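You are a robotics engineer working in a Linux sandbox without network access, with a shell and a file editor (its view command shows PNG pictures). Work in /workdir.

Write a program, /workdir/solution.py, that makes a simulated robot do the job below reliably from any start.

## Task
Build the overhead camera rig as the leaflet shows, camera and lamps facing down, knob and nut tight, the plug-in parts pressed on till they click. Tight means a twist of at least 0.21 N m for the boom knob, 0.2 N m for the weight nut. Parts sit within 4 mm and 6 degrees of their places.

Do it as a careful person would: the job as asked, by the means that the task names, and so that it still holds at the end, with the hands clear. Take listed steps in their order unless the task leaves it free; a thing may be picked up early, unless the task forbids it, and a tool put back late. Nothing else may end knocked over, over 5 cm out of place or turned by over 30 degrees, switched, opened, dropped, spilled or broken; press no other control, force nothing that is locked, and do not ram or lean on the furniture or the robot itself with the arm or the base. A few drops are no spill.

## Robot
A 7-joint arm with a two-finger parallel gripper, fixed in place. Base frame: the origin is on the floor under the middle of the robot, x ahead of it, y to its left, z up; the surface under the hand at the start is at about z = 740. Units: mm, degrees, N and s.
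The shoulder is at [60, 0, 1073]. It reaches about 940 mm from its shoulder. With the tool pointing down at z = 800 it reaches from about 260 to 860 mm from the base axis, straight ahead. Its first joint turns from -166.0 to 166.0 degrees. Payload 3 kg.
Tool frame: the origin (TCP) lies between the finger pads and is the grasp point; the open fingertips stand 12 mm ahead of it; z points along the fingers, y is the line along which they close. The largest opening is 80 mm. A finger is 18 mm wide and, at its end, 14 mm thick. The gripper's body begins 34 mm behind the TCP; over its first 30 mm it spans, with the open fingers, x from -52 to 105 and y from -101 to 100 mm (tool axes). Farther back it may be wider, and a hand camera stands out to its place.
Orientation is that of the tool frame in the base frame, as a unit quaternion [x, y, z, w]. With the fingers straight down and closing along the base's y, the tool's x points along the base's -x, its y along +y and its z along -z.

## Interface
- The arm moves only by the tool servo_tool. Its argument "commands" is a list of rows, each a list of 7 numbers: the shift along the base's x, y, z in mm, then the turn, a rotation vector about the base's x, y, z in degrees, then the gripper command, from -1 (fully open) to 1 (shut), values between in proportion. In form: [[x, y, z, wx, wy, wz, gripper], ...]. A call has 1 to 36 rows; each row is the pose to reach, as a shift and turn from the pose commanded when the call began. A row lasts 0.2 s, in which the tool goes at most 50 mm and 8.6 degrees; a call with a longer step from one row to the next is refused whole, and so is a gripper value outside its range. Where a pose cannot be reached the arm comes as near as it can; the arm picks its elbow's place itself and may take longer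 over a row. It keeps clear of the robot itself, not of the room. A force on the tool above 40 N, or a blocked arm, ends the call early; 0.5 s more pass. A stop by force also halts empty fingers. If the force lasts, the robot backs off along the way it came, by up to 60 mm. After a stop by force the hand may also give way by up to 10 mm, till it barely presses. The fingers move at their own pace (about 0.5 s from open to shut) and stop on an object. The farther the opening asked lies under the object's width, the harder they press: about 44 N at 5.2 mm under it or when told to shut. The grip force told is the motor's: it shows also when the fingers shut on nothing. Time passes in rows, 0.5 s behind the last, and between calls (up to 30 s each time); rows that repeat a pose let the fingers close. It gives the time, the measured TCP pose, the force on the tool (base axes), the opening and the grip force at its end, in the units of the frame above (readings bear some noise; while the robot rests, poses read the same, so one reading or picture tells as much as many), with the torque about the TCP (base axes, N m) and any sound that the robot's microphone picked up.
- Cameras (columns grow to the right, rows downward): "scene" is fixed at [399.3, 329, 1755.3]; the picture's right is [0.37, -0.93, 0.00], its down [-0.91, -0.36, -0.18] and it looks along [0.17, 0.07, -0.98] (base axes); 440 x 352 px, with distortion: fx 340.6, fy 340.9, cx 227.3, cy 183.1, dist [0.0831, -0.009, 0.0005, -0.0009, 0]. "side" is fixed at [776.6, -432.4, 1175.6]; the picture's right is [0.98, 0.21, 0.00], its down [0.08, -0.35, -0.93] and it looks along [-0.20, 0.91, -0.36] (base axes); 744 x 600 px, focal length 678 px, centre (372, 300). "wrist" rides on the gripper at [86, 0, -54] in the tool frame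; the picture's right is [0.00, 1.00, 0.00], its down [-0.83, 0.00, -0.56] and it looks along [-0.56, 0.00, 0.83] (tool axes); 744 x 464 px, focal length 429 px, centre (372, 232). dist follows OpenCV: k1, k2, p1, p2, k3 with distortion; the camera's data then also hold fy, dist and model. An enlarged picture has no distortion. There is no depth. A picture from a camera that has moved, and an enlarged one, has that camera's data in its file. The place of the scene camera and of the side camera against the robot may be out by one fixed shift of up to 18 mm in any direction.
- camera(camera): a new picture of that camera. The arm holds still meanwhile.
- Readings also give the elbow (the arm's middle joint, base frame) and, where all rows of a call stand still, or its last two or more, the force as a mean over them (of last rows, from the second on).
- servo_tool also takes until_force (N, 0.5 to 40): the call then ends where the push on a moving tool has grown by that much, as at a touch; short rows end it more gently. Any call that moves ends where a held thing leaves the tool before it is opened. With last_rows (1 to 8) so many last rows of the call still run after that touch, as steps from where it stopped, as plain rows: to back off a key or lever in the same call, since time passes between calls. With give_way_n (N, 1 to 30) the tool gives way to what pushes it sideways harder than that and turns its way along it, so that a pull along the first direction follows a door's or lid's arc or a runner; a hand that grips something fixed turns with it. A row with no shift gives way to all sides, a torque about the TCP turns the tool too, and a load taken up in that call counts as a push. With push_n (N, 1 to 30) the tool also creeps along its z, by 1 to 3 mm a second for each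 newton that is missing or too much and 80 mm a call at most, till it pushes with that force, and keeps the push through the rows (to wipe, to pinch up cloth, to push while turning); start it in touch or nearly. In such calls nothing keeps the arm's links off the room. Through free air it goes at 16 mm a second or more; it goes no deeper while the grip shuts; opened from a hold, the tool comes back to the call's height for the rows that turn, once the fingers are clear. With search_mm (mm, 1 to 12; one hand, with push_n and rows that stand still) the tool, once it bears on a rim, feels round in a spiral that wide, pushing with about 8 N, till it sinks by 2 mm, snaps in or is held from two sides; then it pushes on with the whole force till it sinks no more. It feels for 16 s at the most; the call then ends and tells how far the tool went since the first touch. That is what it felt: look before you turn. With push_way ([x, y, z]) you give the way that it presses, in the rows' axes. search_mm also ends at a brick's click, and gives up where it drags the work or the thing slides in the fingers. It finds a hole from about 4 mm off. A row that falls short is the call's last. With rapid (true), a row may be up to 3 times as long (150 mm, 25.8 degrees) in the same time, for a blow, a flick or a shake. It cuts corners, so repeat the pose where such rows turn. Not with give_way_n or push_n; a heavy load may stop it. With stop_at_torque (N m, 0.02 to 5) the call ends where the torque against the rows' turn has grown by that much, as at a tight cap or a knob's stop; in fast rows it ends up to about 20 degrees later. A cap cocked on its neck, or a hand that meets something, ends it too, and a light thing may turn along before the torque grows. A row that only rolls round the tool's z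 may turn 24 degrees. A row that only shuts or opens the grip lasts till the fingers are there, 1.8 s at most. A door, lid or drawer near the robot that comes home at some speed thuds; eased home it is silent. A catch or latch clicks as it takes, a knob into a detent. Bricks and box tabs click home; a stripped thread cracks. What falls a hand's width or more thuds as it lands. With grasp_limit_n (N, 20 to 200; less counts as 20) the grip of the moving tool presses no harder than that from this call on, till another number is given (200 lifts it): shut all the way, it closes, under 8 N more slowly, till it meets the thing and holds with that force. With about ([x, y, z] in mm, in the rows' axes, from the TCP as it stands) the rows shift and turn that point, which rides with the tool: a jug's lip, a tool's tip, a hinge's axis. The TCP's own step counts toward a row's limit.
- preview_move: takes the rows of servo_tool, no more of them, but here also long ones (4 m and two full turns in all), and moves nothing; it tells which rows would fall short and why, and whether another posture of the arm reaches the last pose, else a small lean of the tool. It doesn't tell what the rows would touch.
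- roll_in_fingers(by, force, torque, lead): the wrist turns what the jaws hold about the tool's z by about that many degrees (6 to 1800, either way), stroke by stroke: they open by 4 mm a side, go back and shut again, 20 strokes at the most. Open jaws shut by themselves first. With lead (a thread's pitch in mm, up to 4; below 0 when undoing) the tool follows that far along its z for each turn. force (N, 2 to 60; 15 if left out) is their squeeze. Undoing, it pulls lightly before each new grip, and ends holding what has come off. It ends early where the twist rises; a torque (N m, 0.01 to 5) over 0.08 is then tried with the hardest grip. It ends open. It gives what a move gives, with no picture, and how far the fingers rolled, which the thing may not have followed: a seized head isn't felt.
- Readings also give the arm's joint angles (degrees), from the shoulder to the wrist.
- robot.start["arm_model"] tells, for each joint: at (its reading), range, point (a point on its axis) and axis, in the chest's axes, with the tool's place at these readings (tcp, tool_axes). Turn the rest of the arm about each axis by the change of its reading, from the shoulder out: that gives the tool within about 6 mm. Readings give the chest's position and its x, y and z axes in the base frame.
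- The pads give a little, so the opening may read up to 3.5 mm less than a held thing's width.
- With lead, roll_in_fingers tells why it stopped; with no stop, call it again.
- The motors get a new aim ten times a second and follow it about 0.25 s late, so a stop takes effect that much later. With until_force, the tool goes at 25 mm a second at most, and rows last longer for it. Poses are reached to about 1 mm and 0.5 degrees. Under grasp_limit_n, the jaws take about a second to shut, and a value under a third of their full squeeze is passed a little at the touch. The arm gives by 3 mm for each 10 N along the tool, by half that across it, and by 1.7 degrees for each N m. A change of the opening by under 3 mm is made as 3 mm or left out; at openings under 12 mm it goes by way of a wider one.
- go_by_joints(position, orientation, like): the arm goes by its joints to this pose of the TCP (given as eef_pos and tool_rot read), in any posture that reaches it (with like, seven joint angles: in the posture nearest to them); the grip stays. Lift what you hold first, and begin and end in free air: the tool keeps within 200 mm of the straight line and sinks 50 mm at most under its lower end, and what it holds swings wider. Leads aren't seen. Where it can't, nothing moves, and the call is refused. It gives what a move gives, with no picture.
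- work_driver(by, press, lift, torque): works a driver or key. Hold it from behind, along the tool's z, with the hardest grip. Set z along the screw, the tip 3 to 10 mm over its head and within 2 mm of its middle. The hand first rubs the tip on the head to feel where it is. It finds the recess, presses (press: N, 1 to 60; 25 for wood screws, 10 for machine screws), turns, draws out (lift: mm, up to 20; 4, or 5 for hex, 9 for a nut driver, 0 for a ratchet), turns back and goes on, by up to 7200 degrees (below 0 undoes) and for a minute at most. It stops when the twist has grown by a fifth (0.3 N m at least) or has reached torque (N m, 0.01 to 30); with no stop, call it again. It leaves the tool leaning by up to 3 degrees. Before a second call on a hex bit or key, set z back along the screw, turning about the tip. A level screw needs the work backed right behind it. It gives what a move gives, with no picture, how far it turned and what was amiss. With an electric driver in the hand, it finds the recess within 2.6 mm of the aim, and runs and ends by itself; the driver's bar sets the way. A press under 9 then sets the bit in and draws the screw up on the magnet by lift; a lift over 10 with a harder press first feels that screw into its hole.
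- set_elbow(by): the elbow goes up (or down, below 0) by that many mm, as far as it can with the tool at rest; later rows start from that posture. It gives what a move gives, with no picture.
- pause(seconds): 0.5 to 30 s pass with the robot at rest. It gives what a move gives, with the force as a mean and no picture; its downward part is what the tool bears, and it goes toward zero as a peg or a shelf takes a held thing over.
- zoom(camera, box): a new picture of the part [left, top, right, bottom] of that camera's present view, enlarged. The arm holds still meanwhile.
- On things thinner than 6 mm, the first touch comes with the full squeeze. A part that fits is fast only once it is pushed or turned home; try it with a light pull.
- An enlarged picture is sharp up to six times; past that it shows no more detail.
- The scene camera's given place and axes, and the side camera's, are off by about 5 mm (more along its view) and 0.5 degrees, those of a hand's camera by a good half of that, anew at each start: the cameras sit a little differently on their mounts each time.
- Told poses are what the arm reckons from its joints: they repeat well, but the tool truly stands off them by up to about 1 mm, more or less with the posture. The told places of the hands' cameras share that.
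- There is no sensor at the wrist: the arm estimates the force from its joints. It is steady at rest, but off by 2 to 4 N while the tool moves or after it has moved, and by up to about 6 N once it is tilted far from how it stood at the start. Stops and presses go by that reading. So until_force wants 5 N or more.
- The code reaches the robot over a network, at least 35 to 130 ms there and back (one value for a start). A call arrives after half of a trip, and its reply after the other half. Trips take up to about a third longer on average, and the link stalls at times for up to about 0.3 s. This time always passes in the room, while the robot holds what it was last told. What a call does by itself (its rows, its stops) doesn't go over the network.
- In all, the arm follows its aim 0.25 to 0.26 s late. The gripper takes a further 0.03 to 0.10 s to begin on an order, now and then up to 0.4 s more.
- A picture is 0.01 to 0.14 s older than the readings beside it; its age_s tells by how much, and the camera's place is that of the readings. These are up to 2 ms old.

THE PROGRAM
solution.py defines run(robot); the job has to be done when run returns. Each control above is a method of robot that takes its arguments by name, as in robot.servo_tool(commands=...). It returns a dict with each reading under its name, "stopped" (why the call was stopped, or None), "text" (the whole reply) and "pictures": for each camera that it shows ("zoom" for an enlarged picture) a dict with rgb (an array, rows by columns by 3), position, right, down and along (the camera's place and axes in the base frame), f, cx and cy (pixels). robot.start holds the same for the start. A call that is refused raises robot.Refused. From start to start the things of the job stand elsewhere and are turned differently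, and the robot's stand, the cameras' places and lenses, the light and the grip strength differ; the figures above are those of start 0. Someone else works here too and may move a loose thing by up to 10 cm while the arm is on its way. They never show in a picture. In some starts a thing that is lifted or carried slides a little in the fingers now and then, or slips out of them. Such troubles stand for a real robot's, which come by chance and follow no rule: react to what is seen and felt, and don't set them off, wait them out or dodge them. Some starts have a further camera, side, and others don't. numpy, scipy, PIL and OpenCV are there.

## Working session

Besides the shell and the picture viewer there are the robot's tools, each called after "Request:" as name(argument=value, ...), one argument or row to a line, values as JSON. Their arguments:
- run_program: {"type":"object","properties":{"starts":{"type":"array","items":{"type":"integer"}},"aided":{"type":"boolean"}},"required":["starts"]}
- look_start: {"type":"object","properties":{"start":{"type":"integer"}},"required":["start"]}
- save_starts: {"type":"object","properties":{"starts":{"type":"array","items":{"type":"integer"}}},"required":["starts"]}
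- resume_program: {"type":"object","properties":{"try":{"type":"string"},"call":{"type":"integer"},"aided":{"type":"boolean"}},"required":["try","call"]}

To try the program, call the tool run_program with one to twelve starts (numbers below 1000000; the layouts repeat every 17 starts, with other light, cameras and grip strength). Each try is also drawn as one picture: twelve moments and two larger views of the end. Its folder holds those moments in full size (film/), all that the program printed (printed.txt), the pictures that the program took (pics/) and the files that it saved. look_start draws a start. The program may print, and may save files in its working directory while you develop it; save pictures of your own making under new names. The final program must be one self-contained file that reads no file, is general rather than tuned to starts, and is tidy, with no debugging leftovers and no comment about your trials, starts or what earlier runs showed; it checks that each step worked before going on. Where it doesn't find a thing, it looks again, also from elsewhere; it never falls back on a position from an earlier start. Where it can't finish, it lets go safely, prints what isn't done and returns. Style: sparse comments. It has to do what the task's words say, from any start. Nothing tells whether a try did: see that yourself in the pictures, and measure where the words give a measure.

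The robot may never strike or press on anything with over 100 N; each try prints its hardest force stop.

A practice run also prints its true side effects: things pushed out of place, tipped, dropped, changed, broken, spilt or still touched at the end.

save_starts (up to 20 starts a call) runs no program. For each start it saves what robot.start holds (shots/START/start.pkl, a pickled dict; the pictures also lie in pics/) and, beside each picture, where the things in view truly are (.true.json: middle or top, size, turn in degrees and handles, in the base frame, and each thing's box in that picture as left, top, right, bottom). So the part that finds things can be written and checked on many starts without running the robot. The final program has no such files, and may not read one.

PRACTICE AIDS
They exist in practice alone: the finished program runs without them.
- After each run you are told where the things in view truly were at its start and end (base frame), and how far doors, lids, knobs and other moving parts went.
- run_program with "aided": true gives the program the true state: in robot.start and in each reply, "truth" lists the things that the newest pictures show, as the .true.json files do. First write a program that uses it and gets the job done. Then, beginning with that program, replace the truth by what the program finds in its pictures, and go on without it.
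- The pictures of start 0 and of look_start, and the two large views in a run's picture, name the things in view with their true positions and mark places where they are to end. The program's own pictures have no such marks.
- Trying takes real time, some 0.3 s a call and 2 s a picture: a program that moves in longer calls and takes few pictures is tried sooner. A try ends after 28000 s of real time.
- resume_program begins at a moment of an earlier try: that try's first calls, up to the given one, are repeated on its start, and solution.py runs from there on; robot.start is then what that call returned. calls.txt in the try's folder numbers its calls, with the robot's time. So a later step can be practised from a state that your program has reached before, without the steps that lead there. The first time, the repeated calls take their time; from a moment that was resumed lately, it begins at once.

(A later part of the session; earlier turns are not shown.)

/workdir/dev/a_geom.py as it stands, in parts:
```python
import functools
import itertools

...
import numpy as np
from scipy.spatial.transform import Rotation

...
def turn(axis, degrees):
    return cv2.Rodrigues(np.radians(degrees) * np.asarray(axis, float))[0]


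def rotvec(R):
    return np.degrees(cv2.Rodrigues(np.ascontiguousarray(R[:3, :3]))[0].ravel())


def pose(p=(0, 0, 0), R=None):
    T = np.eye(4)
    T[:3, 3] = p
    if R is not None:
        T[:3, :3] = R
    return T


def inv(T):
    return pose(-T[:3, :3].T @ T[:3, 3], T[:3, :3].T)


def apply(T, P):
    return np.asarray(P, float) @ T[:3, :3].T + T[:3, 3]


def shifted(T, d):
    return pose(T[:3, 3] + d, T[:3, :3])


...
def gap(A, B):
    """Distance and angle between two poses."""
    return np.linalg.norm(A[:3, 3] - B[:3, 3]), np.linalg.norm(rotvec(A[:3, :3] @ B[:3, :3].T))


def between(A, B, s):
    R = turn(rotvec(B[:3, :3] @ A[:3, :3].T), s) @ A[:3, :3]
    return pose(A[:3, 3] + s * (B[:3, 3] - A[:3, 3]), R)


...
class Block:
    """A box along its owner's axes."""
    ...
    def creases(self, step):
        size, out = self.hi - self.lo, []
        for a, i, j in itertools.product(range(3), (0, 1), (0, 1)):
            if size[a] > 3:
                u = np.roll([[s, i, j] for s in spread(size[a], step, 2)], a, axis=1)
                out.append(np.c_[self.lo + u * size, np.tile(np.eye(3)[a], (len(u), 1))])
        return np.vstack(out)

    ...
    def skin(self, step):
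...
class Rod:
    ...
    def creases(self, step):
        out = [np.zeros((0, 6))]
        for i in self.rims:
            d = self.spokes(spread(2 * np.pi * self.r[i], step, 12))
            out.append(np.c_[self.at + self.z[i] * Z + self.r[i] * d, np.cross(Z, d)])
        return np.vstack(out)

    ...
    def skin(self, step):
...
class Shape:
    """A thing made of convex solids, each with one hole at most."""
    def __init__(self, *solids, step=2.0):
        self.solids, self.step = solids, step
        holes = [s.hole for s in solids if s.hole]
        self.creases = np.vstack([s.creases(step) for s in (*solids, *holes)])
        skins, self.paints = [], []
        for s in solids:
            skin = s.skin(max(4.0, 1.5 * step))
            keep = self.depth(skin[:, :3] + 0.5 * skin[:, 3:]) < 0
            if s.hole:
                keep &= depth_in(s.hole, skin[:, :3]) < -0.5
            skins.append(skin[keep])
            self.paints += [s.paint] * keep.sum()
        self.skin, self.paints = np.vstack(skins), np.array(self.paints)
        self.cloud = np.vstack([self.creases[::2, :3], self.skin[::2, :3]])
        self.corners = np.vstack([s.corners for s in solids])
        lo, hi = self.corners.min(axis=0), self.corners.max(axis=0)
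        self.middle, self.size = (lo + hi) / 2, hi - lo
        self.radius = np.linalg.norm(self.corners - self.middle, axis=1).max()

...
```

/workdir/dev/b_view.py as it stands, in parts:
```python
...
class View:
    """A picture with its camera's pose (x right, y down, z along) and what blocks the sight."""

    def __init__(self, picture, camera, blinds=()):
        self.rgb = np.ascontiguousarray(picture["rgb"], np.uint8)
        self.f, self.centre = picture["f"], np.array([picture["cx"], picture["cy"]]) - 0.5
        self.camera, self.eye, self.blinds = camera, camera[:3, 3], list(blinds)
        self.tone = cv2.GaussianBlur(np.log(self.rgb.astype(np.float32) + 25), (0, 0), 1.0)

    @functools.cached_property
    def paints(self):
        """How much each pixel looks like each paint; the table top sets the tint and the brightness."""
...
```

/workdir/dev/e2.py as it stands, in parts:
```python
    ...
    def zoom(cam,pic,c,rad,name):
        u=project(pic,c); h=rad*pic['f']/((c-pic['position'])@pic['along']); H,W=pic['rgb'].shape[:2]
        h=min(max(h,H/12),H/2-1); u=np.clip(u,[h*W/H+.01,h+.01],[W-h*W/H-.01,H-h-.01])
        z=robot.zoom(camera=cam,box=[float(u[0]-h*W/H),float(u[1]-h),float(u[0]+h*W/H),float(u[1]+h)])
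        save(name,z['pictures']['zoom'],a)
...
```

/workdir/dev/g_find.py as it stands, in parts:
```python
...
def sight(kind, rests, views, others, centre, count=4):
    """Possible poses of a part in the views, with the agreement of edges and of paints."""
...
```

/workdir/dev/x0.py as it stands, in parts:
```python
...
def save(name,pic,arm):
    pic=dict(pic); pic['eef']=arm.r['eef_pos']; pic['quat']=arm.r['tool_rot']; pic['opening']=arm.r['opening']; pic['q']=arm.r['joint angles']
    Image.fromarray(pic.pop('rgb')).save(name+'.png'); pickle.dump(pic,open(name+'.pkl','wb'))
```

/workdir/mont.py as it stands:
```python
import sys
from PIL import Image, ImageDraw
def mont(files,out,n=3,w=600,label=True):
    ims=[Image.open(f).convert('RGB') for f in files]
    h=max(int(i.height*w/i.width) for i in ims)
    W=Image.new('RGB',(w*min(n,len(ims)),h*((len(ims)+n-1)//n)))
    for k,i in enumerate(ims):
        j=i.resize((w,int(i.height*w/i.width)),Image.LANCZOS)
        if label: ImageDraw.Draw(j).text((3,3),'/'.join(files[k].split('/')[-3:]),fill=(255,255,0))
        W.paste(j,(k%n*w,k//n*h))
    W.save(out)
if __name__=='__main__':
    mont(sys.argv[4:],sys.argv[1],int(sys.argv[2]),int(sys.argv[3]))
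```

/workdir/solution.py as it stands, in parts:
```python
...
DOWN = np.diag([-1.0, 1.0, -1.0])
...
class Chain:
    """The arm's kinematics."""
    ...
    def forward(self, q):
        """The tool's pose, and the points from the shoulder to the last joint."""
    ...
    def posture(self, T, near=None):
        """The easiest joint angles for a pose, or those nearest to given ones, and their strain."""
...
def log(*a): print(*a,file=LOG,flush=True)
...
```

```bash
cd /workdir && python3 mont.py /tmp/m.png 2 744 runs/007_start25/ov0.png runs/007_start25/ov1.png runs/007_start25/ov2.png runs/007_start25/scene.png; cat dev/x1.py dev/e10.py | cut -c1-220
```

```text
import pickle
from PIL import Image
np.set_printoptions(precision=1,suppress=True,linewidth=200)
LOG=open('log.txt','w')
def log(*a): print(*a,file=LOG,flush=True)
def TT(r): return pose(r['eef_pos'],Rotation.from_quat(r['tool_rot']).as_matrix())
class A:
    watch=('rig base','thick pole')
    def __init__(s,robot):
        s.robot=robot; s.r=robot.start; s.T=TT(s.r); s.g=1-s.r['opening']/40
        if s.r['finger_force']>3: s.g=1.
        s.c=Chain({'arm_model':{'point':[[60,0,0]],'range':[[-164.0, 164.0], [-99.0, 99.0], [-164.0, 164.0], [6.0, 174.0], [-164.0, 164.0], [-33.0, 179.0], [-209.0, 119.0]]},'chest position':[0,0,1073]}); s.n=0
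    def note(s,tag):
        r=s.r; extra={k:v for k,v in r.items() if not k.startswith('stopped') and k not in('stopped','text','time','eef_pos','tool_rot','contact_force','ft_torque','opening','finger_force','joint angles','elbow','chest p
        log(f"{tag} t={r['time']} p={r['eef_pos']} F={r.get('mean force',r['contact_force'])} M={r['ft_torque']} op={r['opening']} ff={r['finger_force']}",(r['stopped'] or '')[:60],extra or '')
    def go(s,T):
        q,k=s.c.posture(T); assert q is not None,T
        q0=np.array(s.r['joint angles']); n=2
        while True:
            P=[s.T]
            for k in range(1,n+1):
                F=s.c.forward(q0+(q-q0)*k/n)[0]; P.append(F)
            P[-1]=T
            if max(max(gap(P[i],P[i+1])[0]/45,gap(P[i],P[i+1])[1]/8) for i in range(n))<1: break
            n+=1
        P=P[1:]
        while P:
            now,P=P[:18],P[18:]
            rows=[[*(F[:3,3]-s.T[:3,3]),*rotvec(F[:3,:3]@s.T[:3,:3].T),s.g] for F in now]
            s.r=s.robot.servo_tool(commands=np.array(rows).tolist()); s.T=now[-1]
            if s.r['stopped']: s.note('GO'); s.T=TT(s.r); return
        dq=np.array(s.r['joint angles'])-q; log('  drift',dq,np.round(gap(TT(s.r),T),1))
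        if np.abs(dq).max()>10:
            try: s.r=s.robot.go_by_joints(position=T[:3,3].tolist(),orientation=Rotation.from_matrix(T[:3,:3]).as_quat().tolist(),like=q.tolist())
            except s.robot.Refused: log('refused',q)
    def line(s,T,step=30,hold=0,tag=None,**kw):
        d=T[:3,3]-s.T[:3,3]; w=rotvec(T[:3,:3]@s.T[:3,:3].T)
        n=min(36-hold,max(1,int(np.ceil(max(np.linalg.norm(d)/step,np.linalg.norm(w)/8)))))
        rows=[[*(d*k/n),*(w*k/n),s.g] for k in range(1,n+1)]; rows+=[rows[-1]]*hold
        s.r=s.robot.servo_tool(commands=np.array(rows).tolist(),**kw); s.T=T
        if s.r['stopped'] or kw: s.T=TT(s.r)
        if tag or s.r['stopped']: s.note(tag or 'LINE')
    def up(s,d,**kw): s.line(shifted(s.T,[0,0,d]),**kw)
    def grip(s,mm,tag=None,**kw):
        s.g=float(np.clip(1-mm/40,-1,1)); s.r=s.robot.servo_tool(commands=[[0,0,0,0,0,0,s.g]]*3,**kw)
        if tag: s.note(tag)
    def still(s,n,tag,**kw):
        s.r=s.robot.servo_tool(commands=[[0,0,0,0,0,0,s.g]]*n,**kw); s.note(tag)
        if kw: s.T=TT(s.r); log(s.r['text'].replace('\n','; ')[-400:])
    def truth(s,name,k=0):
        if not hasattr(s,'tr'): s.look()
        return [t for t in s.tr if t['name']==name][k]
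    def look(s):
        r=s.robot.camera(camera='scene'); t=r['truth']; t=t['things'] if isinstance(t,dict) else t
        if not hasattr(s,'tr'): s.tr=[]
        s.tr=t+[x for x in s.tr if x['name'] not in [y['name'] for y in t]]
    def shot(s,name,box=None):
        r=s.robot.camera(camera='wrist') if box is None else s.robot.zoom(camera='wrist',box=box)
        pic=dict(list(r['pictures'].values())[0]); pic['truth']=r.get('truth'); pic['eef']=s.r['eef_pos']; pic['opening']=s.r['opening']
        Image.fromarray(pic.pop('rgb')).save(name+'.png'); pickle.dump(pic,open(name+'.pkl','wb'))
        t=pic['truth']; t=t['things'] if isinstance(t,dict) else t
        s.tr=t+[x for x in s.tr if x['name'] not in [y['name'] for y in t]]
        return '  '+'; '.join(f"{x['name']} {x['centre']} {x['yaw']} {x['tilt']}"+str({k:v for k,v in x.items() if k not in('name','centre','yaw','tilt','size','box','foot_top_z')} or '') for x in t if x['name'] in s.wat
    def over(s,T,z=1060):
        if s.T[2,3]<z-1: s.up(z-s.T[2,3],step=45)
        s.go(shifted(T,[0,0,z-T[2,3]]))
def tool(p,yaw,lean=0): return pose(p,turn(Z,yaw)@turn(Y,-lean)@DOWN)
    S=H+Rb@[-70,0,0]
    def tighten(name,P,w):
        a.over(P,1020); a.grip(w+16); a.line(P,hold=2)
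        for i in range(3):
            screw(name,1.25,n=1,by=1800,force=15,torque=0.3)
            if a.r['stopped']: break
        a.line(pose(a.T[:3,3],P[:3,:3]),hold=2); a.grip(0); a.still(4,'rest'); a.T=TT(a.r); P=a.T
        for i in range(0):
            a.line(pose(a.T[:3,3],turn(Z,-.5)@a.T[:3,:3]),hold=3); log('tw %.1f'%rotvec(TT(a.r)[:3,:3]@P[:3,:3].T)[2],a.r['ft_torque'],a.r.get('heard',''))
        log(a.shot('tw'))
        a.line(P,hold=3,tag='back'); leave(name,w)
    a.watch=('boom knob','rig base','boom arm','weight nut')
    tighten('knob',tool(H+[0,0,20+15],D+90),33)
    tighten('nut',tool(S+[0,0,44+15],D+90),27)
    away(); t=a.truth('small camera'); pick('small camera',37,41,t['yaw'],z=1060)
    C=H+Rb@[135,0,0]
    P=tool(C+[0,0,-9+37],D+180); a.over(P,1040); a.watch=('small camera','boom arm','rig base'); press(P,'camera',limit=24,top=24,dz=3); leave('camera',41)
    away(); t=a.truth('camera battery'); pick('camera battery',19,24,t['yaw'],z=1060)
    P=tool(C+[0,0,-9+38+19],D+180); a.over(P,1040); a.watch=('camera battery','small camera','boom arm','rig base'); press(P,'battery',limit=24,top=8); leave('battery',24)
    for side,near in((1,(778,65)),(-1,(790,-139))):
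        away(); pick('puck lamp',29,40,k=idx('puck lamp',near),z=1060,yaw=-20)
        P=tool(H+Rb@[135,62*side,-2+29],D+90); a.over(P,1050); a.watch=('puck lamp','boom arm','rig base'); press(P,'lamp%d'%side,limit=24,top=16,dz=3); leave('lamp%d'%side,40)
    away(); t=a.truth('plug-in microphone'); G=tool([*t['centre'][:2],757],t['yaw']-90,30)
    a.grip(68); a.over(G,1060); a.line(shifted(G,[0,0,40]),step=45); a.line(G,hold=2); a.grip(0,'mic ends'); a.shot('mic_ends'); a.up(60)
    G=tool([450,-100,757.5],-170,30); a.over(shifted(G,[0,0,0]),1070); a.line(G,hold=2,step=45); a.grip(68); a.up(60); away()
    hold=lie('plug-in microphone',-2,16.5,20)
    P=pose(H+Rb@[62,0,14],turn(Z,D+90+180))@hold; log(P)
    if P[0,2]<0: P=pose(H+Rb@[62,0,14],turn(Z,D+90))@hold
    a.over(P,1060); a.watch=('plug-in microphone','boom arm','rig base'); press(P,'mic',limit=28,top=12,dz=3); leave('mic',20); a.up(50)
    away(); pick('foam windshield',16,28,z=1070,yaw=90)
    P=tool(H+Rb@[62,0,14+30+16],D+180); a.over(P,1060); a.watch=('plug-in microphone','foam windshield','boom arm','rig base'); press(P,'wind',limit=28,top=20,dz=3); leave('wind',28)
    a.watch=('boom knob','rig base','boom arm','weight nut','camera battery')
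    a.grip(0); P=tool(C+[0,0,49+12],D+90); a.over(P,1050); press(P,'tip',limit=34,top=4,dz=3); a.up(40)
    P=tool(H+[0,0,20+15],D); a.over(P,1050); a.grip(48); a.line(P,hold=2); a.grip(0); a.still(4,'rest'); a.T=TT(a.r); P=a.T
    for i in range(16):
        a.line(pose(a.T[:3,3],turn(Z,-2)@a.T[:3,:3]),hold=3); log('tw %.1f'%rotvec(TT(a.r)[:3,:3]@P[:3,:3].T)[2],a.r['ft_torque'],a.r.get('heard',''))
        if i%4==3: log(a.shot('tw'))
    leave('knob',33)
```

View /tmp/m.png

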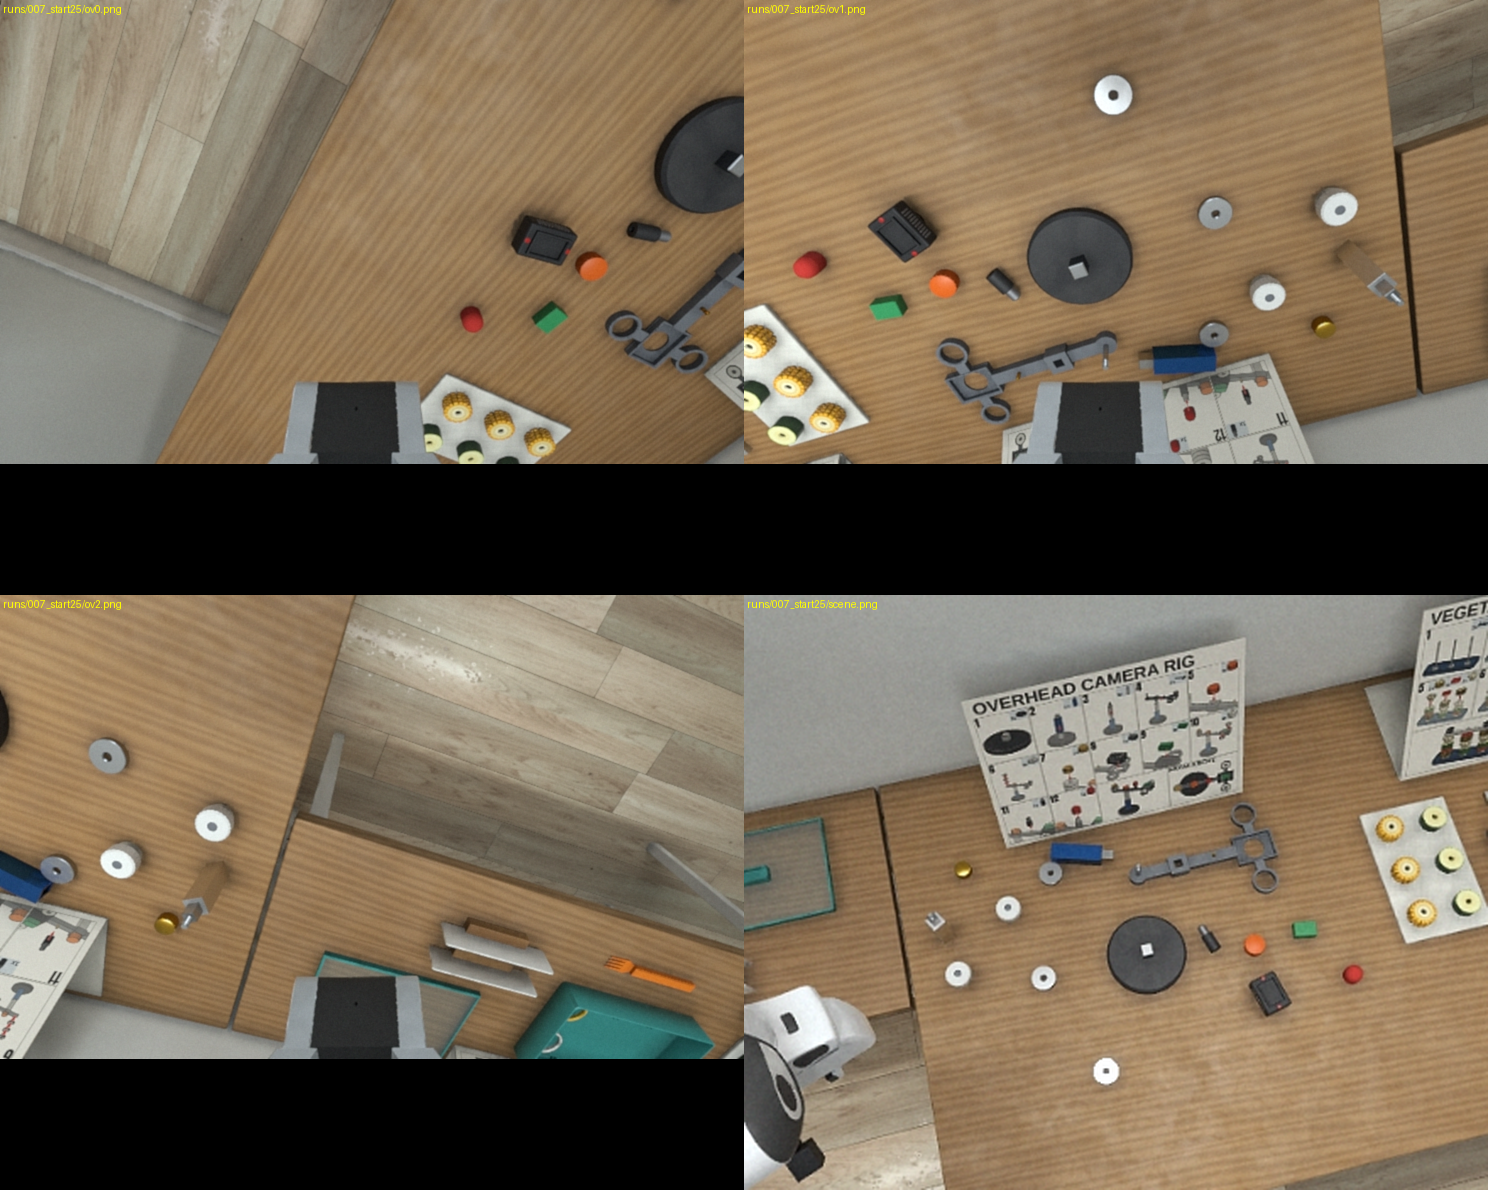

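View /workdir/start0/pics/000_side.png

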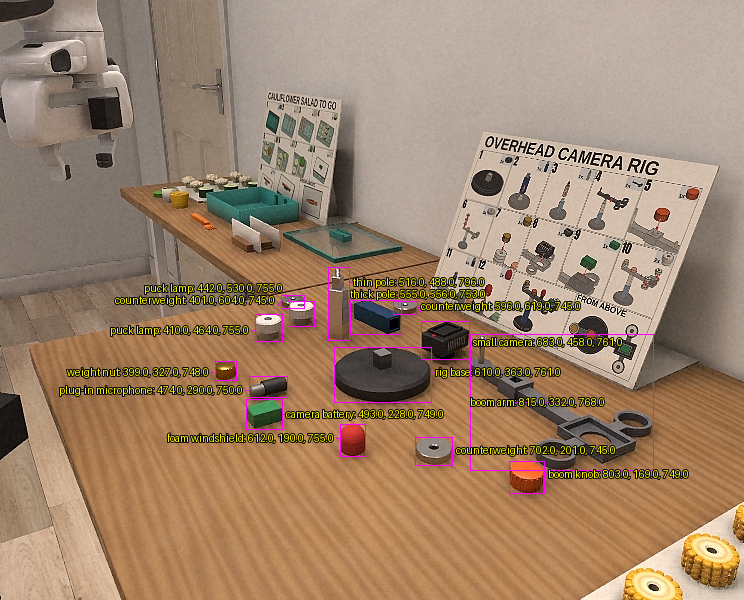

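```bash
cd /workdir && python3 mont.py /tmp/m.png 3 600 runs/007_start25/fing0.png runs/007_start25/fing30.png runs/007_start25/fing60.png runs/007_start26/fing0.png runs/007_start26/fing30.png runs/007_start26/fing60.png; python3 - <<'E'
import pickle,numpy as np
L=pickle.load(open('dev/layouts.pkl','rb'))
print(type(L), sorted({t['name'] for s in range(17) for t in L[s]}))
for s in (18,19,22,24,25,26,29,30,31,33):
    p=pickle.load(open(f'runs/007_start{s}/fing30.pkl','rb')); print(s,p['f'],p['cx'],p['cy'],p['opening'],np.round(np.array(p['position'])-p['eef'],1))
print(p.keys())
for s in range(17):
    st=pickle.load(open(f'shots/{s}/start.pkl','rb')); 
    print(s,st['eef_pos'],st['chest position'],{k:(v['rgb'].shape[:2],np.round(v['position']).tolist(),round(v['f']),'dist' in v) for k,v in st['pictures'].items() if k!='wrist'})
E
```

```text
<class 'dict'> ['boom arm', 'boom knob', 'camera battery', 'corn cob round', 'counterweight', 'foam windshield', 'plug-in microphone', 'puck lamp', 'rig base', 'small camera', 'thick pole', 'thin pole', 'weight nut']
18 857.5 372.0 0.0 29.9 [-16.2 -75.5  65.6]
19 857.5 372.0 0.0 30.1 [-65.3 -42.3  65.6]
22 857.5 372.0 0.0 30.1 [-64.1 -45.6  65.4]
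24 857.5 372.0 0.0 29.9 [-24.7 -73.4  65.8]
25 857.5 372.0 0.0 30.0 [-71.3  34.2  65.6]
26 857.5 372.0 0.0 30.1 [-67.1 -40.4  66. ]
29 857.5 372.0 0.0 29.9 [ -6.8 -77.2  65.5]
30 857.5 372.0 0.0 30.1 [-68.9 -36.5  65.7]
31 857.5 372.0 0.0 29.9 [-70.  -36.8  65.5]
33 857.5 372.0 0.0 29.9 [-10.  -76.5  66. ]
dict_keys(['position', 'right', 'down', 'along', 'f', 'cx', 'cy', 'age_s', 'truth', 'eef', 'quat', 'opening', 'q'])
0 [230.3, 323.6, 1024.2] [0.1, -0.0, 1073.1] {'scene': ((352, 440), [399.0, 329.0, 1755.0], 341, True), 'side': ((600, 744), [777.0, -432.0, 1176.0], 678, False)}
1 [392.9, 47.8, 1075.4] [-0.1, -0.0, 1072.9] {'scene': ((352, 440), [593.0, 110.0, 1754.0], 411, True), 'side': ((600, 744), [-227.0, 554.0, 1152.0], 744, False)}
2 [349.3, -300.7, 1056.8] [0.1, -0.2, 1072.9] {'scene': ((352, 440), [472.0, -323.0, 1709.0], 310, True), 'side': ((600, 744), [118.0, -766.0, 1049.0], 766, False)}
3 [403.1, 5.5, 1046.9] [-0.1, -0.0, 1073.0] {'scene': ((352, 440), [470.0, -470.0, 1712.0], 378, True), 'side': ((600, 744), [214.0, -878.0, 1236.0], 679, False)}
4 [383.5, 297.0, 1005.1] [-0.0, 0.1, 1073.0] {'scene': ((352, 440), [363.0, -56.0, 1817.0], 338, True), 'side': ((600, 744), [185.0, -904.0, 1185.0], 640, False)}
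5 [402.8, -372.7, 1030.8] [0.1, 0.1, 1073.0] {'scene': ((352, 440), [422.0, 162.0, 1768.0], 394, True), 'side': ((600, 744), [297.0, 686.0, 1236.0], 599, False)}
6 [335.6, -425.4, 1059.3] [-0.1, -0.1, 1073.1] {'scene': ((352, 440), [225.0, -88.0, 1773.0], 341, True), 'side': ((600, 744), [184.0, 973.0, 1231.0], 824, False)}
7 [536.6, 24.1, 1014.8] [0.1, -0.0, 1073.0] {'scene': ((352, 440), [393.0, 344.0, 1727.0], 333, True), 'side': ((600, 744), [-432.0, 685.0, 1281.0], 824, False)}
8 [29.5, -548.6, 987.8] [0.1, -0.1, 1072.9] {'scene': ((352, 440), [296.0, -347.0, 1695.0], 347, True), 'side': ((600, 744), [699.0, 84.0, 1044.0], 801, False)}
9 [434.8, 219.3, 1058.3] [0.0, 0.1, 1073.1] {'scene': ((352, 440), [392.0, -103.0, 1774.0], 407, True), 'side': ((600, 744), [237.0, 589.0, 1154.0], 824, False)}
10 [328.9, -356.3, 989.1] [0.1, 0.2, 1073.0] {'scene': ((352, 440), [398.0, -107.0, 1716.0], 386, True), 'side': ((600, 744), [336.0, 469.0, 1239.0], 785, False)}
11 [383.0, -140.4, 1071.9] [-0.0, 0.1, 1073.0] {'scene': ((352, 440), [468.0, -67.0, 1748.0], 421, True), 'side': ((600, 744), [-44.0, 793.0, 1169.0], 824, False)}
12 [77.8, 455.9, 1013.4] [-0.1, 0.1, 1073.0] {'scene': ((352, 440), [494.0, 63.0, 1772.0], 373, True), 'side': ((600, 744), [512.0, -512.0, 1152.0], 725, False)}
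13 [388.8, 131.8, 1071.8] [-0.2, -0.0, 1072.8] {'scene': ((352, 440), [379.0, -339.0, 1778.0], 473, True), 'side': ((600, 744), [-217.0, -1074.0, 1310.0], 824, False)}
14 [276.3, -313.9, 1001.1] [0.0, 0.2, 1072.9] {'scene': ((352, 440), [385.0, 33.0, 1769.0], 297, True), 'side': ((600, 744), [326.0, -994.0, 1222.0], 694, False)}
15 [456.2, -187.1, 1008.1] [-0.1, -0.0, 1073.0] {'scene': ((352, 440), [423.0, 47.0, 1744.0], 297, True), 'side': ((600, 744), [22.0, 549.0, 1047.0], 822, False)}
16 [77.7, 499.5, 1052.0] [-0.0, 0.2, 1073.0] {'scene': ((352, 440), [278.0, 174.0, 2127.0], 478, True), 'side': ((600, 744), [798.0, -732.0, 1342.0], 824, False)}
```

View /tmp/m.png

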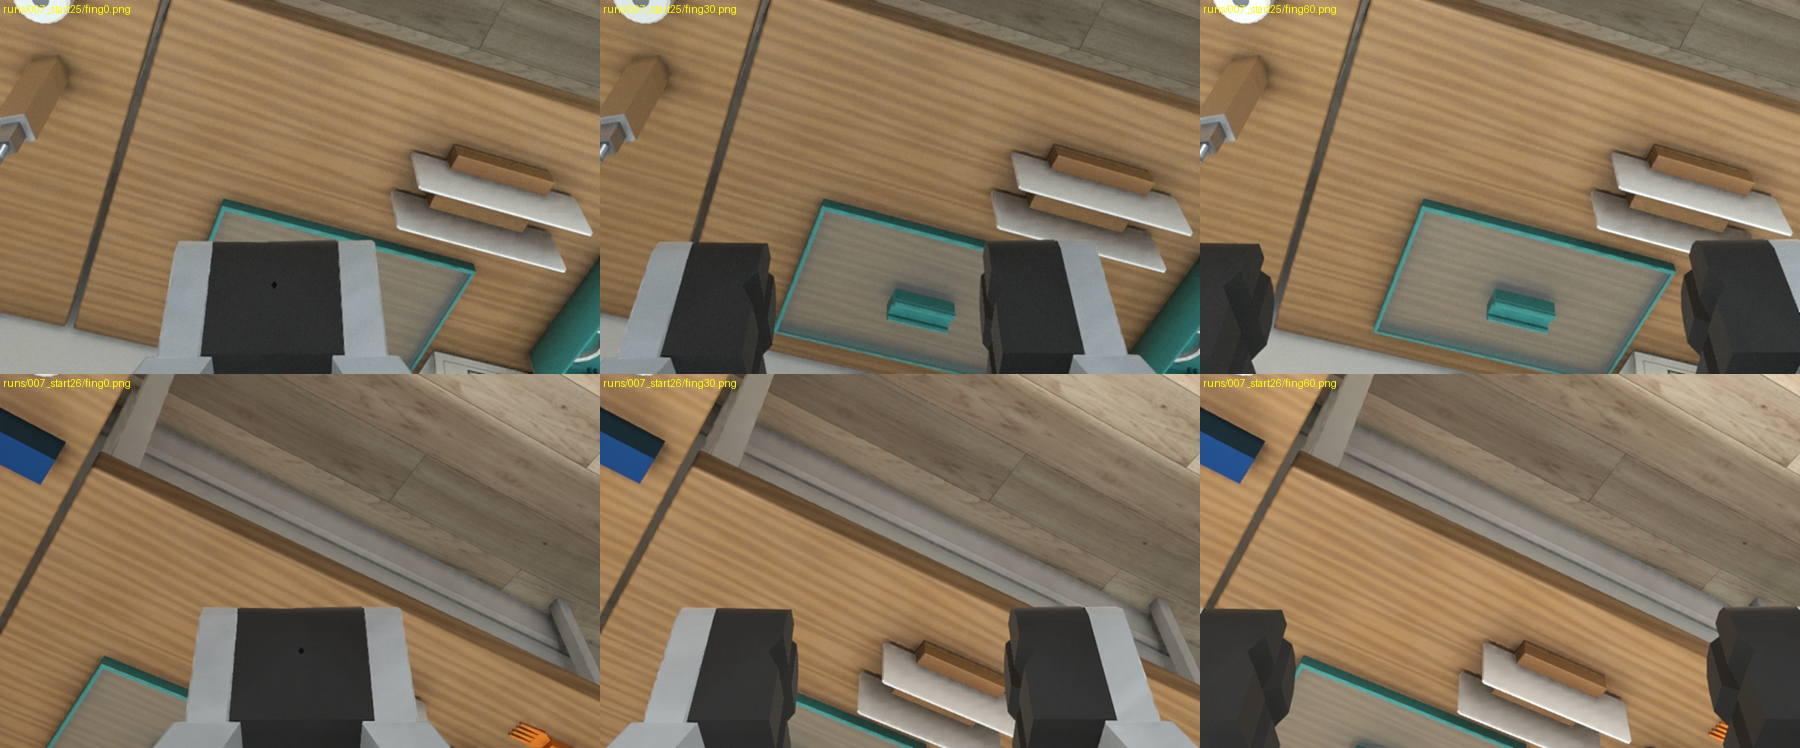

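```bash
cd /workdir/dev && cat > e_room.py <<'E'


BODY = [
    [(-22, 22), (-102, 102), (-60, -34)], [(-31, 31), (-102, 102), (-100, -60)],
    [(-52, -30), (-17, 17), (-93, -51)], [(70, 105), (-14, 14), (-77, -38)], [(30, 75), (-6, 6), (-100, -62)],
    [(-45, 45), (-100, 100), (-135, -100)], [(-45, 45), (-45, 45), (-160, -135)]]


class Hull:
    """Boxes (spans along x, y, z) that move together, each with the distance it has to keep."""

    def __init__(self, boxes, margins):
        self.lo, self.hi = np.array(boxes, float).transpose(2, 0, 1)
        self.margins = np.broadcast_to(margins, len(boxes))
        self.corners = np.array([corner for box in boxes for corner in itertools.product(*box)], float)

    def spare(self, P, extra=0):
        """The least room beyond the margins, up to 30 mm, from points in the hull's own frame."""
        near = np.all((P > self.lo.min(axis=0) - 40) & (P < self.hi.max(axis=0) + 40), axis=1)
        out = np.maximum(self.lo - P[near, None], P[near, None] - self.hi).clip(0)
        room = np.sqrt(np.einsum("nmi,nmi->nm", out, out)) - self.margins
        return (room - np.broadcast_to(extra, len(P))[near, None]).min(initial=30)

    def above(self, plane):
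        """The least room beyond the margins from planes in the hull's own frame."""
        return (plane[..., :3] @ self.corners.T + plane[..., 3:] - np.repeat(self.margins, 8)).min(axis=-1)


def finger_boxes(opening, grow=0):
    return [[(-9.5 - grow, 9.5 + grow), sorted((s * opening / 2, s * (opening / 2 + thick + grow))), z]
            for s in (-1, 1) for thick, z in ((14, (-9, 12 + grow)), (26, (-34, -9)))]


@functools.cache
def hand(opening):
    return Hull(finger_boxes(opening) + BODY, [1.4] * 4 + [4, 4, 5, 6, 6, 8, 8])


@functools.cache
def fingers(opening):
    return Shape(*(Block(*box) for box in finger_boxes(opening, 1.2)), step=30)


@functools.cache
def hull_of(shape):
    return Hull([list(zip(s.lo, s.hi)) for s in shape.solids], 2.0)


class Room:
    """What the arm has to keep clear of: points with an extra margin each, and planes."""

    def __init__(self, things, fixtures, planes):
        clouds = [np.c_[apply(T, shape.cloud), np.zeros(len(shape.cloud))] for shape, T in things]
        points = np.vstack([*clouds, *fixtures, [0, 0, 0, 0]])
        self.points, self.extra, self.planes = points[:, :3].copy(), points[:, 3], np.array(planes)
        self.tree = cKDTree(self.points)

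    def spare(self, hull, T):
        return min(hull.spare(apply(inv(T), self.points), self.extra), hull.above(self.planes @ T).min())

    def spare_for(self, tool, balls, opening, load=None):
        """The room left round the arm, the hand and what it holds."""
        reach = np.minimum(self.tree.query(balls[:, :3], distance_upper_bound=140)[0],
                           (balls[:, :3] @ self.planes[:, :3].T + self.planes[:, 3]).min(axis=1))
        room = min((reach - balls[:, 3]).min() - 10, self.spare(hand(round(opening)), tool))
        return min(room, self.spare(hull_of(load.kind.shape), tool @ inv(load.hold))) if load else room
E
cat > f_arm.py <<'E'


class Trouble(Exception):
    """A step did not go as planned."""


@dataclasses.dataclass
class Load:
    """A held part; hold is the tool's pose in the part's frame."""

    kind: Kind
    hold: np.ndarray
    width: float


def camera_of(picture):
    axes = np.c_[picture["right"], picture["down"], picture["along"]]
    return pose(picture["position"], Rotation.from_matrix(axes).as_matrix())


class Arm:
    """The robot's controls, in absolute poses."""

    def __init__(self, robot):
        self.robot, self.chain, self.load, self.sounds = robot, Chain(robot.start), None, ""
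        self.note(robot.start)
        self.grip = float(np.clip(1 - self.opening / 40, -1, 1))
        self.mount = self.told_mount = inv(self.tool) @ camera_of(robot.start["pictures"]["wrist"])

    def note(self, reply):
        self.tool = pose(reply["eef_pos"], Rotation.from_quat(reply["tool_rot"]).as_matrix())
        self.q, self.opening = np.array(reply["joint angles"]), reply["opening"]
        self.force, self.stopped = np.array(reply.get("mean force", reply["contact_force"])), reply.get("stopped")
        self.sounds += str(reply.get("heard", ""))

    def call(self, control, **arguments):
        try:
            self.note(getattr(self.robot, control)(**arguments))
        except self.robot.Refused as refusal:
            raise Trouble(f"{control} was refused: {refusal}") from None
        if self.load and self.opening < self.load.width - 9:
            name, self.load = self.load.kind.name, None
            raise Trouble(f"the {name} slipped out of the fingers")

    def shift(self, by=(0, 0, 0), rows=3, **options):
        self.call("servo_tool", commands=[[*map(float, by), 0, 0, 0, self.grip]] * rows, **options)

    def follow(self, poses, **options):
        """Go through the poses, one a row; only a call with options may be stopped."""
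        while poses and not (options and poses is None):
            turned = np.array([gap(self.tool, T)[1] for T in poses[:34]] + [180])
            count = max(1, np.argmax(turned > 150))
            now, poses = poses[:count], poses[count:]
            rows = [[*(T[:3, 3] - self.tool[:3, 3]), *rotvec(T @ inv(self.tool)), self.grip] for T in now]
            self.call("servo_tool", commands=np.array(rows + rows[-1:] * 2).tolist(), **options)
            if self.stopped and options:
                return
            if self.stopped:
                raise Trouble(f"the arm was stopped: {self.stopped}")

    def line(self, T, step=20.0, **options):
        far, angle = gap(self.tool, T)
        n = int(max(far / step, angle / min(6, step))) + 1
        self.follow([between(self.tool, T, (k + 1) / n) for k in range(n)], **options)

    def reach(self, T, step=20.0):
        """A straight move that ends right on the pose."""
        for _ in range(3):
            self.line(T, step)
            far, angle = gap(self.tool, T)
            if far < 0.25 and angle < 0.3:
                return
        if far > 1.5 or angle > 1.5:
            raise Trouble("the arm does not reach its aim")

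    def swing(self, q):
        """Go to a posture along a straight line in the joints, starting and ending gently."""
        for n in itertools.count(2):
            shares = np.arange(n + 1) / n
            shares = 0.4 * shares + 0.3 * (1 - np.cos(np.pi * shares))
            poses = [self.chain.forward(self.q + s * (q - self.q))[0] for s in shares]
            if np.all(np.array([gap(*pair) for pair in zip(poses, poses[1:])]) < (42, 7.5)):
                return self.follow(poses[1:])

    def repose(self, q):
        """Bring the elbow to a posture, the tool staying where it is."""
        quaternion = Rotation.from_matrix(self.tool[:3, :3]).as_quat()
        self.call("go_by_joints", position=self.tool[:3, 3].tolist(), orientation=quaternion.tolist(), like=q.tolist())

    def open(self, opening):
        self.load, self.grip = None, float(np.clip(1 - opening / 40, -1, 1))
        if abs(self.opening - opening) > 1 or self.grip == 1:
            self.shift()

    def look(self, box=None):
        reply = self.robot.zoom(camera="wrist", box=box) if box else self.robot.camera(camera="wrist")
        picture = reply["pictures"]["zoom" if box else "wrist"]
        tool = camera_of(picture) @ inv(self.told_mount)
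        return View(picture, tool, self.mount, [(fingers(round(self.opening)), tool)])
E
sed -i 's/while poses and not (options and poses is None):/while poses:/' f_arm.py
python3 - <<'E'
s=open('a_geom.py').read()
s=s.replace("import functools\n","import copy\nimport dataclasses\nimport functools\n").replace("from scipy.spatial.transform","from scipy.spatial import cKDTree\nfrom scipy.spatial.transform")
s=s.replace("""        self.cloud = np.vstack([self.creases[::2, :3], self.skin[::2, :3]])
""","""        cloud = np.vstack([self.creases[:, :3], self.skin[:, :3]])
        self.cloud = cloud[np.unique(np.round(cloud / 4), axis=0, return_index=True)[1]]
""")
open('a_geom.py','w').write(s)
s=open('b_view.py').read()
s=s.replace('''    """A picture with its camera's pose (x right, y down, z along) and what blocks the sight."""

    def __init__(self, picture, camera, blinds=()):''','''    """A picture with the tool's pose, the camera's pose on it (x right, y down) and what blocks the sight."""

    def __init__(self, picture, tool, mount, blinds=()):''')
s=s.replace('''        self.camera, self.eye, self.blinds = camera, camera[:3, 3], list(blinds)
        self.tone = cv2.GaussianBlur(np.log(self.rgb.astype(np.float32) + 25), (0, 0), 1.0)
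''','''        self.tool, self.blinds = tool, list(blinds)
        self.tone = cv2.GaussianBlur(np.log(self.rgb.astype(np.float32) + 25), (0, 0), 1.0)
        self.remount(mount)

    def remount(self, mount):
        self.mount, self.camera = mount, self.tool @ mount
        self.eye = self.camera[:3, 3]

    def from_hand(self):
        """The same view in the tool's frame."""
        view = copy.copy(self)
        view.tool, view.blinds = np.eye(4), [(self.blinds[0][0], np.eye(4))]
        view.remount(self.mount)
        return view
''')
open('b_view.py','w').write(s)
E
cat > y_collect.py <<'E'


import pickle
from PIL import Image
def keep(v,name):
    Image.fromarray(v.rgb).save(name+'.png')
    pickle.dump(dict(f=v.f,cx=v.centre[0]+.5,cy=v.centre[1]+.5,tool=v.tool,mount=v.mount,opening=ARM.opening,q=ARM.q),open(name+'.pkl','wb'))
def run(robot):
    global ARM
    ARM=arm=Arm(robot); sh=arm.chain.shoulder
    cam=camera_of(robot.start['pictures']['scene']); c=cam[:3,3]+cam[:3,2]*(740-cam[2,3])/cam[2,2]
    az=np.degrees(np.arctan2(c[1]-sh[1],c[0]-sh[0]))
    def go(T):
        q,k=arm.chain.posture(T); arm.swing(q); d=np.abs(arm.q-q).max()
        if d>12: arm.repose(q)
        arm.line(T); return round(k),round(d)
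    arm.grip=1.; arm.line(shifted(arm.tool,(1150-arm.tool[2,3])*Z),40); out=[]
    for i,(a,r,l) in enumerate([(-18,400,-12),(18,400,-12),(20,520,8),(0,520,8),(-20,520,8)]):
        R=turn(Z,az+a); out.append(go(pose(np.r_[sh[:2],1150]+r*R@X,R@turn(Y,-l)@DOWN))); keep(arm.look(),f'sv{i}')
    t=robot.camera(camera='scene')['truth']; t=t['things'] if isinstance(t,dict) else t
    pickle.dump([robot.start['truth'],t],open('truth.pkl','wb'))
    t0=robot.start['truth']; t0=t0['things'] if isinstance(t0,dict) else t0
    b=np.array([x for x in t+t0 if x['name']=='rig base'][0]['centre']); az=np.degrees(np.arctan2(b[1]-sh[1],b[0]-sh[0]))
    for i,(a,l,d) in enumerate([(-75,-10,300),(0,-30,300),(0,10,330),(75,-10,300),(0,-5,290)]):
        R=turn(Z,az+a)@turn(Y,-l)@DOWN; C=R@arm.mount[:3,:3]
        T=pose(b-d*C[:,2]-R@arm.mount[:3,3],R)
        if arm.chain.posture(T)[1]>14 or np.hypot(*(T[:2,3]-sh[:2]))>690: out.append('skip'); continue
        out.append(go(T)); keep(arm.look(),f'cal{i}')
    print(out,arm.robot.start['time'])
E
cat > ../build.sh <<'E'
cd /workdir/dev; for f in "$@"; do cat $f*.py; done > ../solution.py; python3 -m py_compile ../solution.py
E
cd .. && sh build.sh a_ b_ c_ d_k e_ f_ y_collect
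```

```text
(no output)
```

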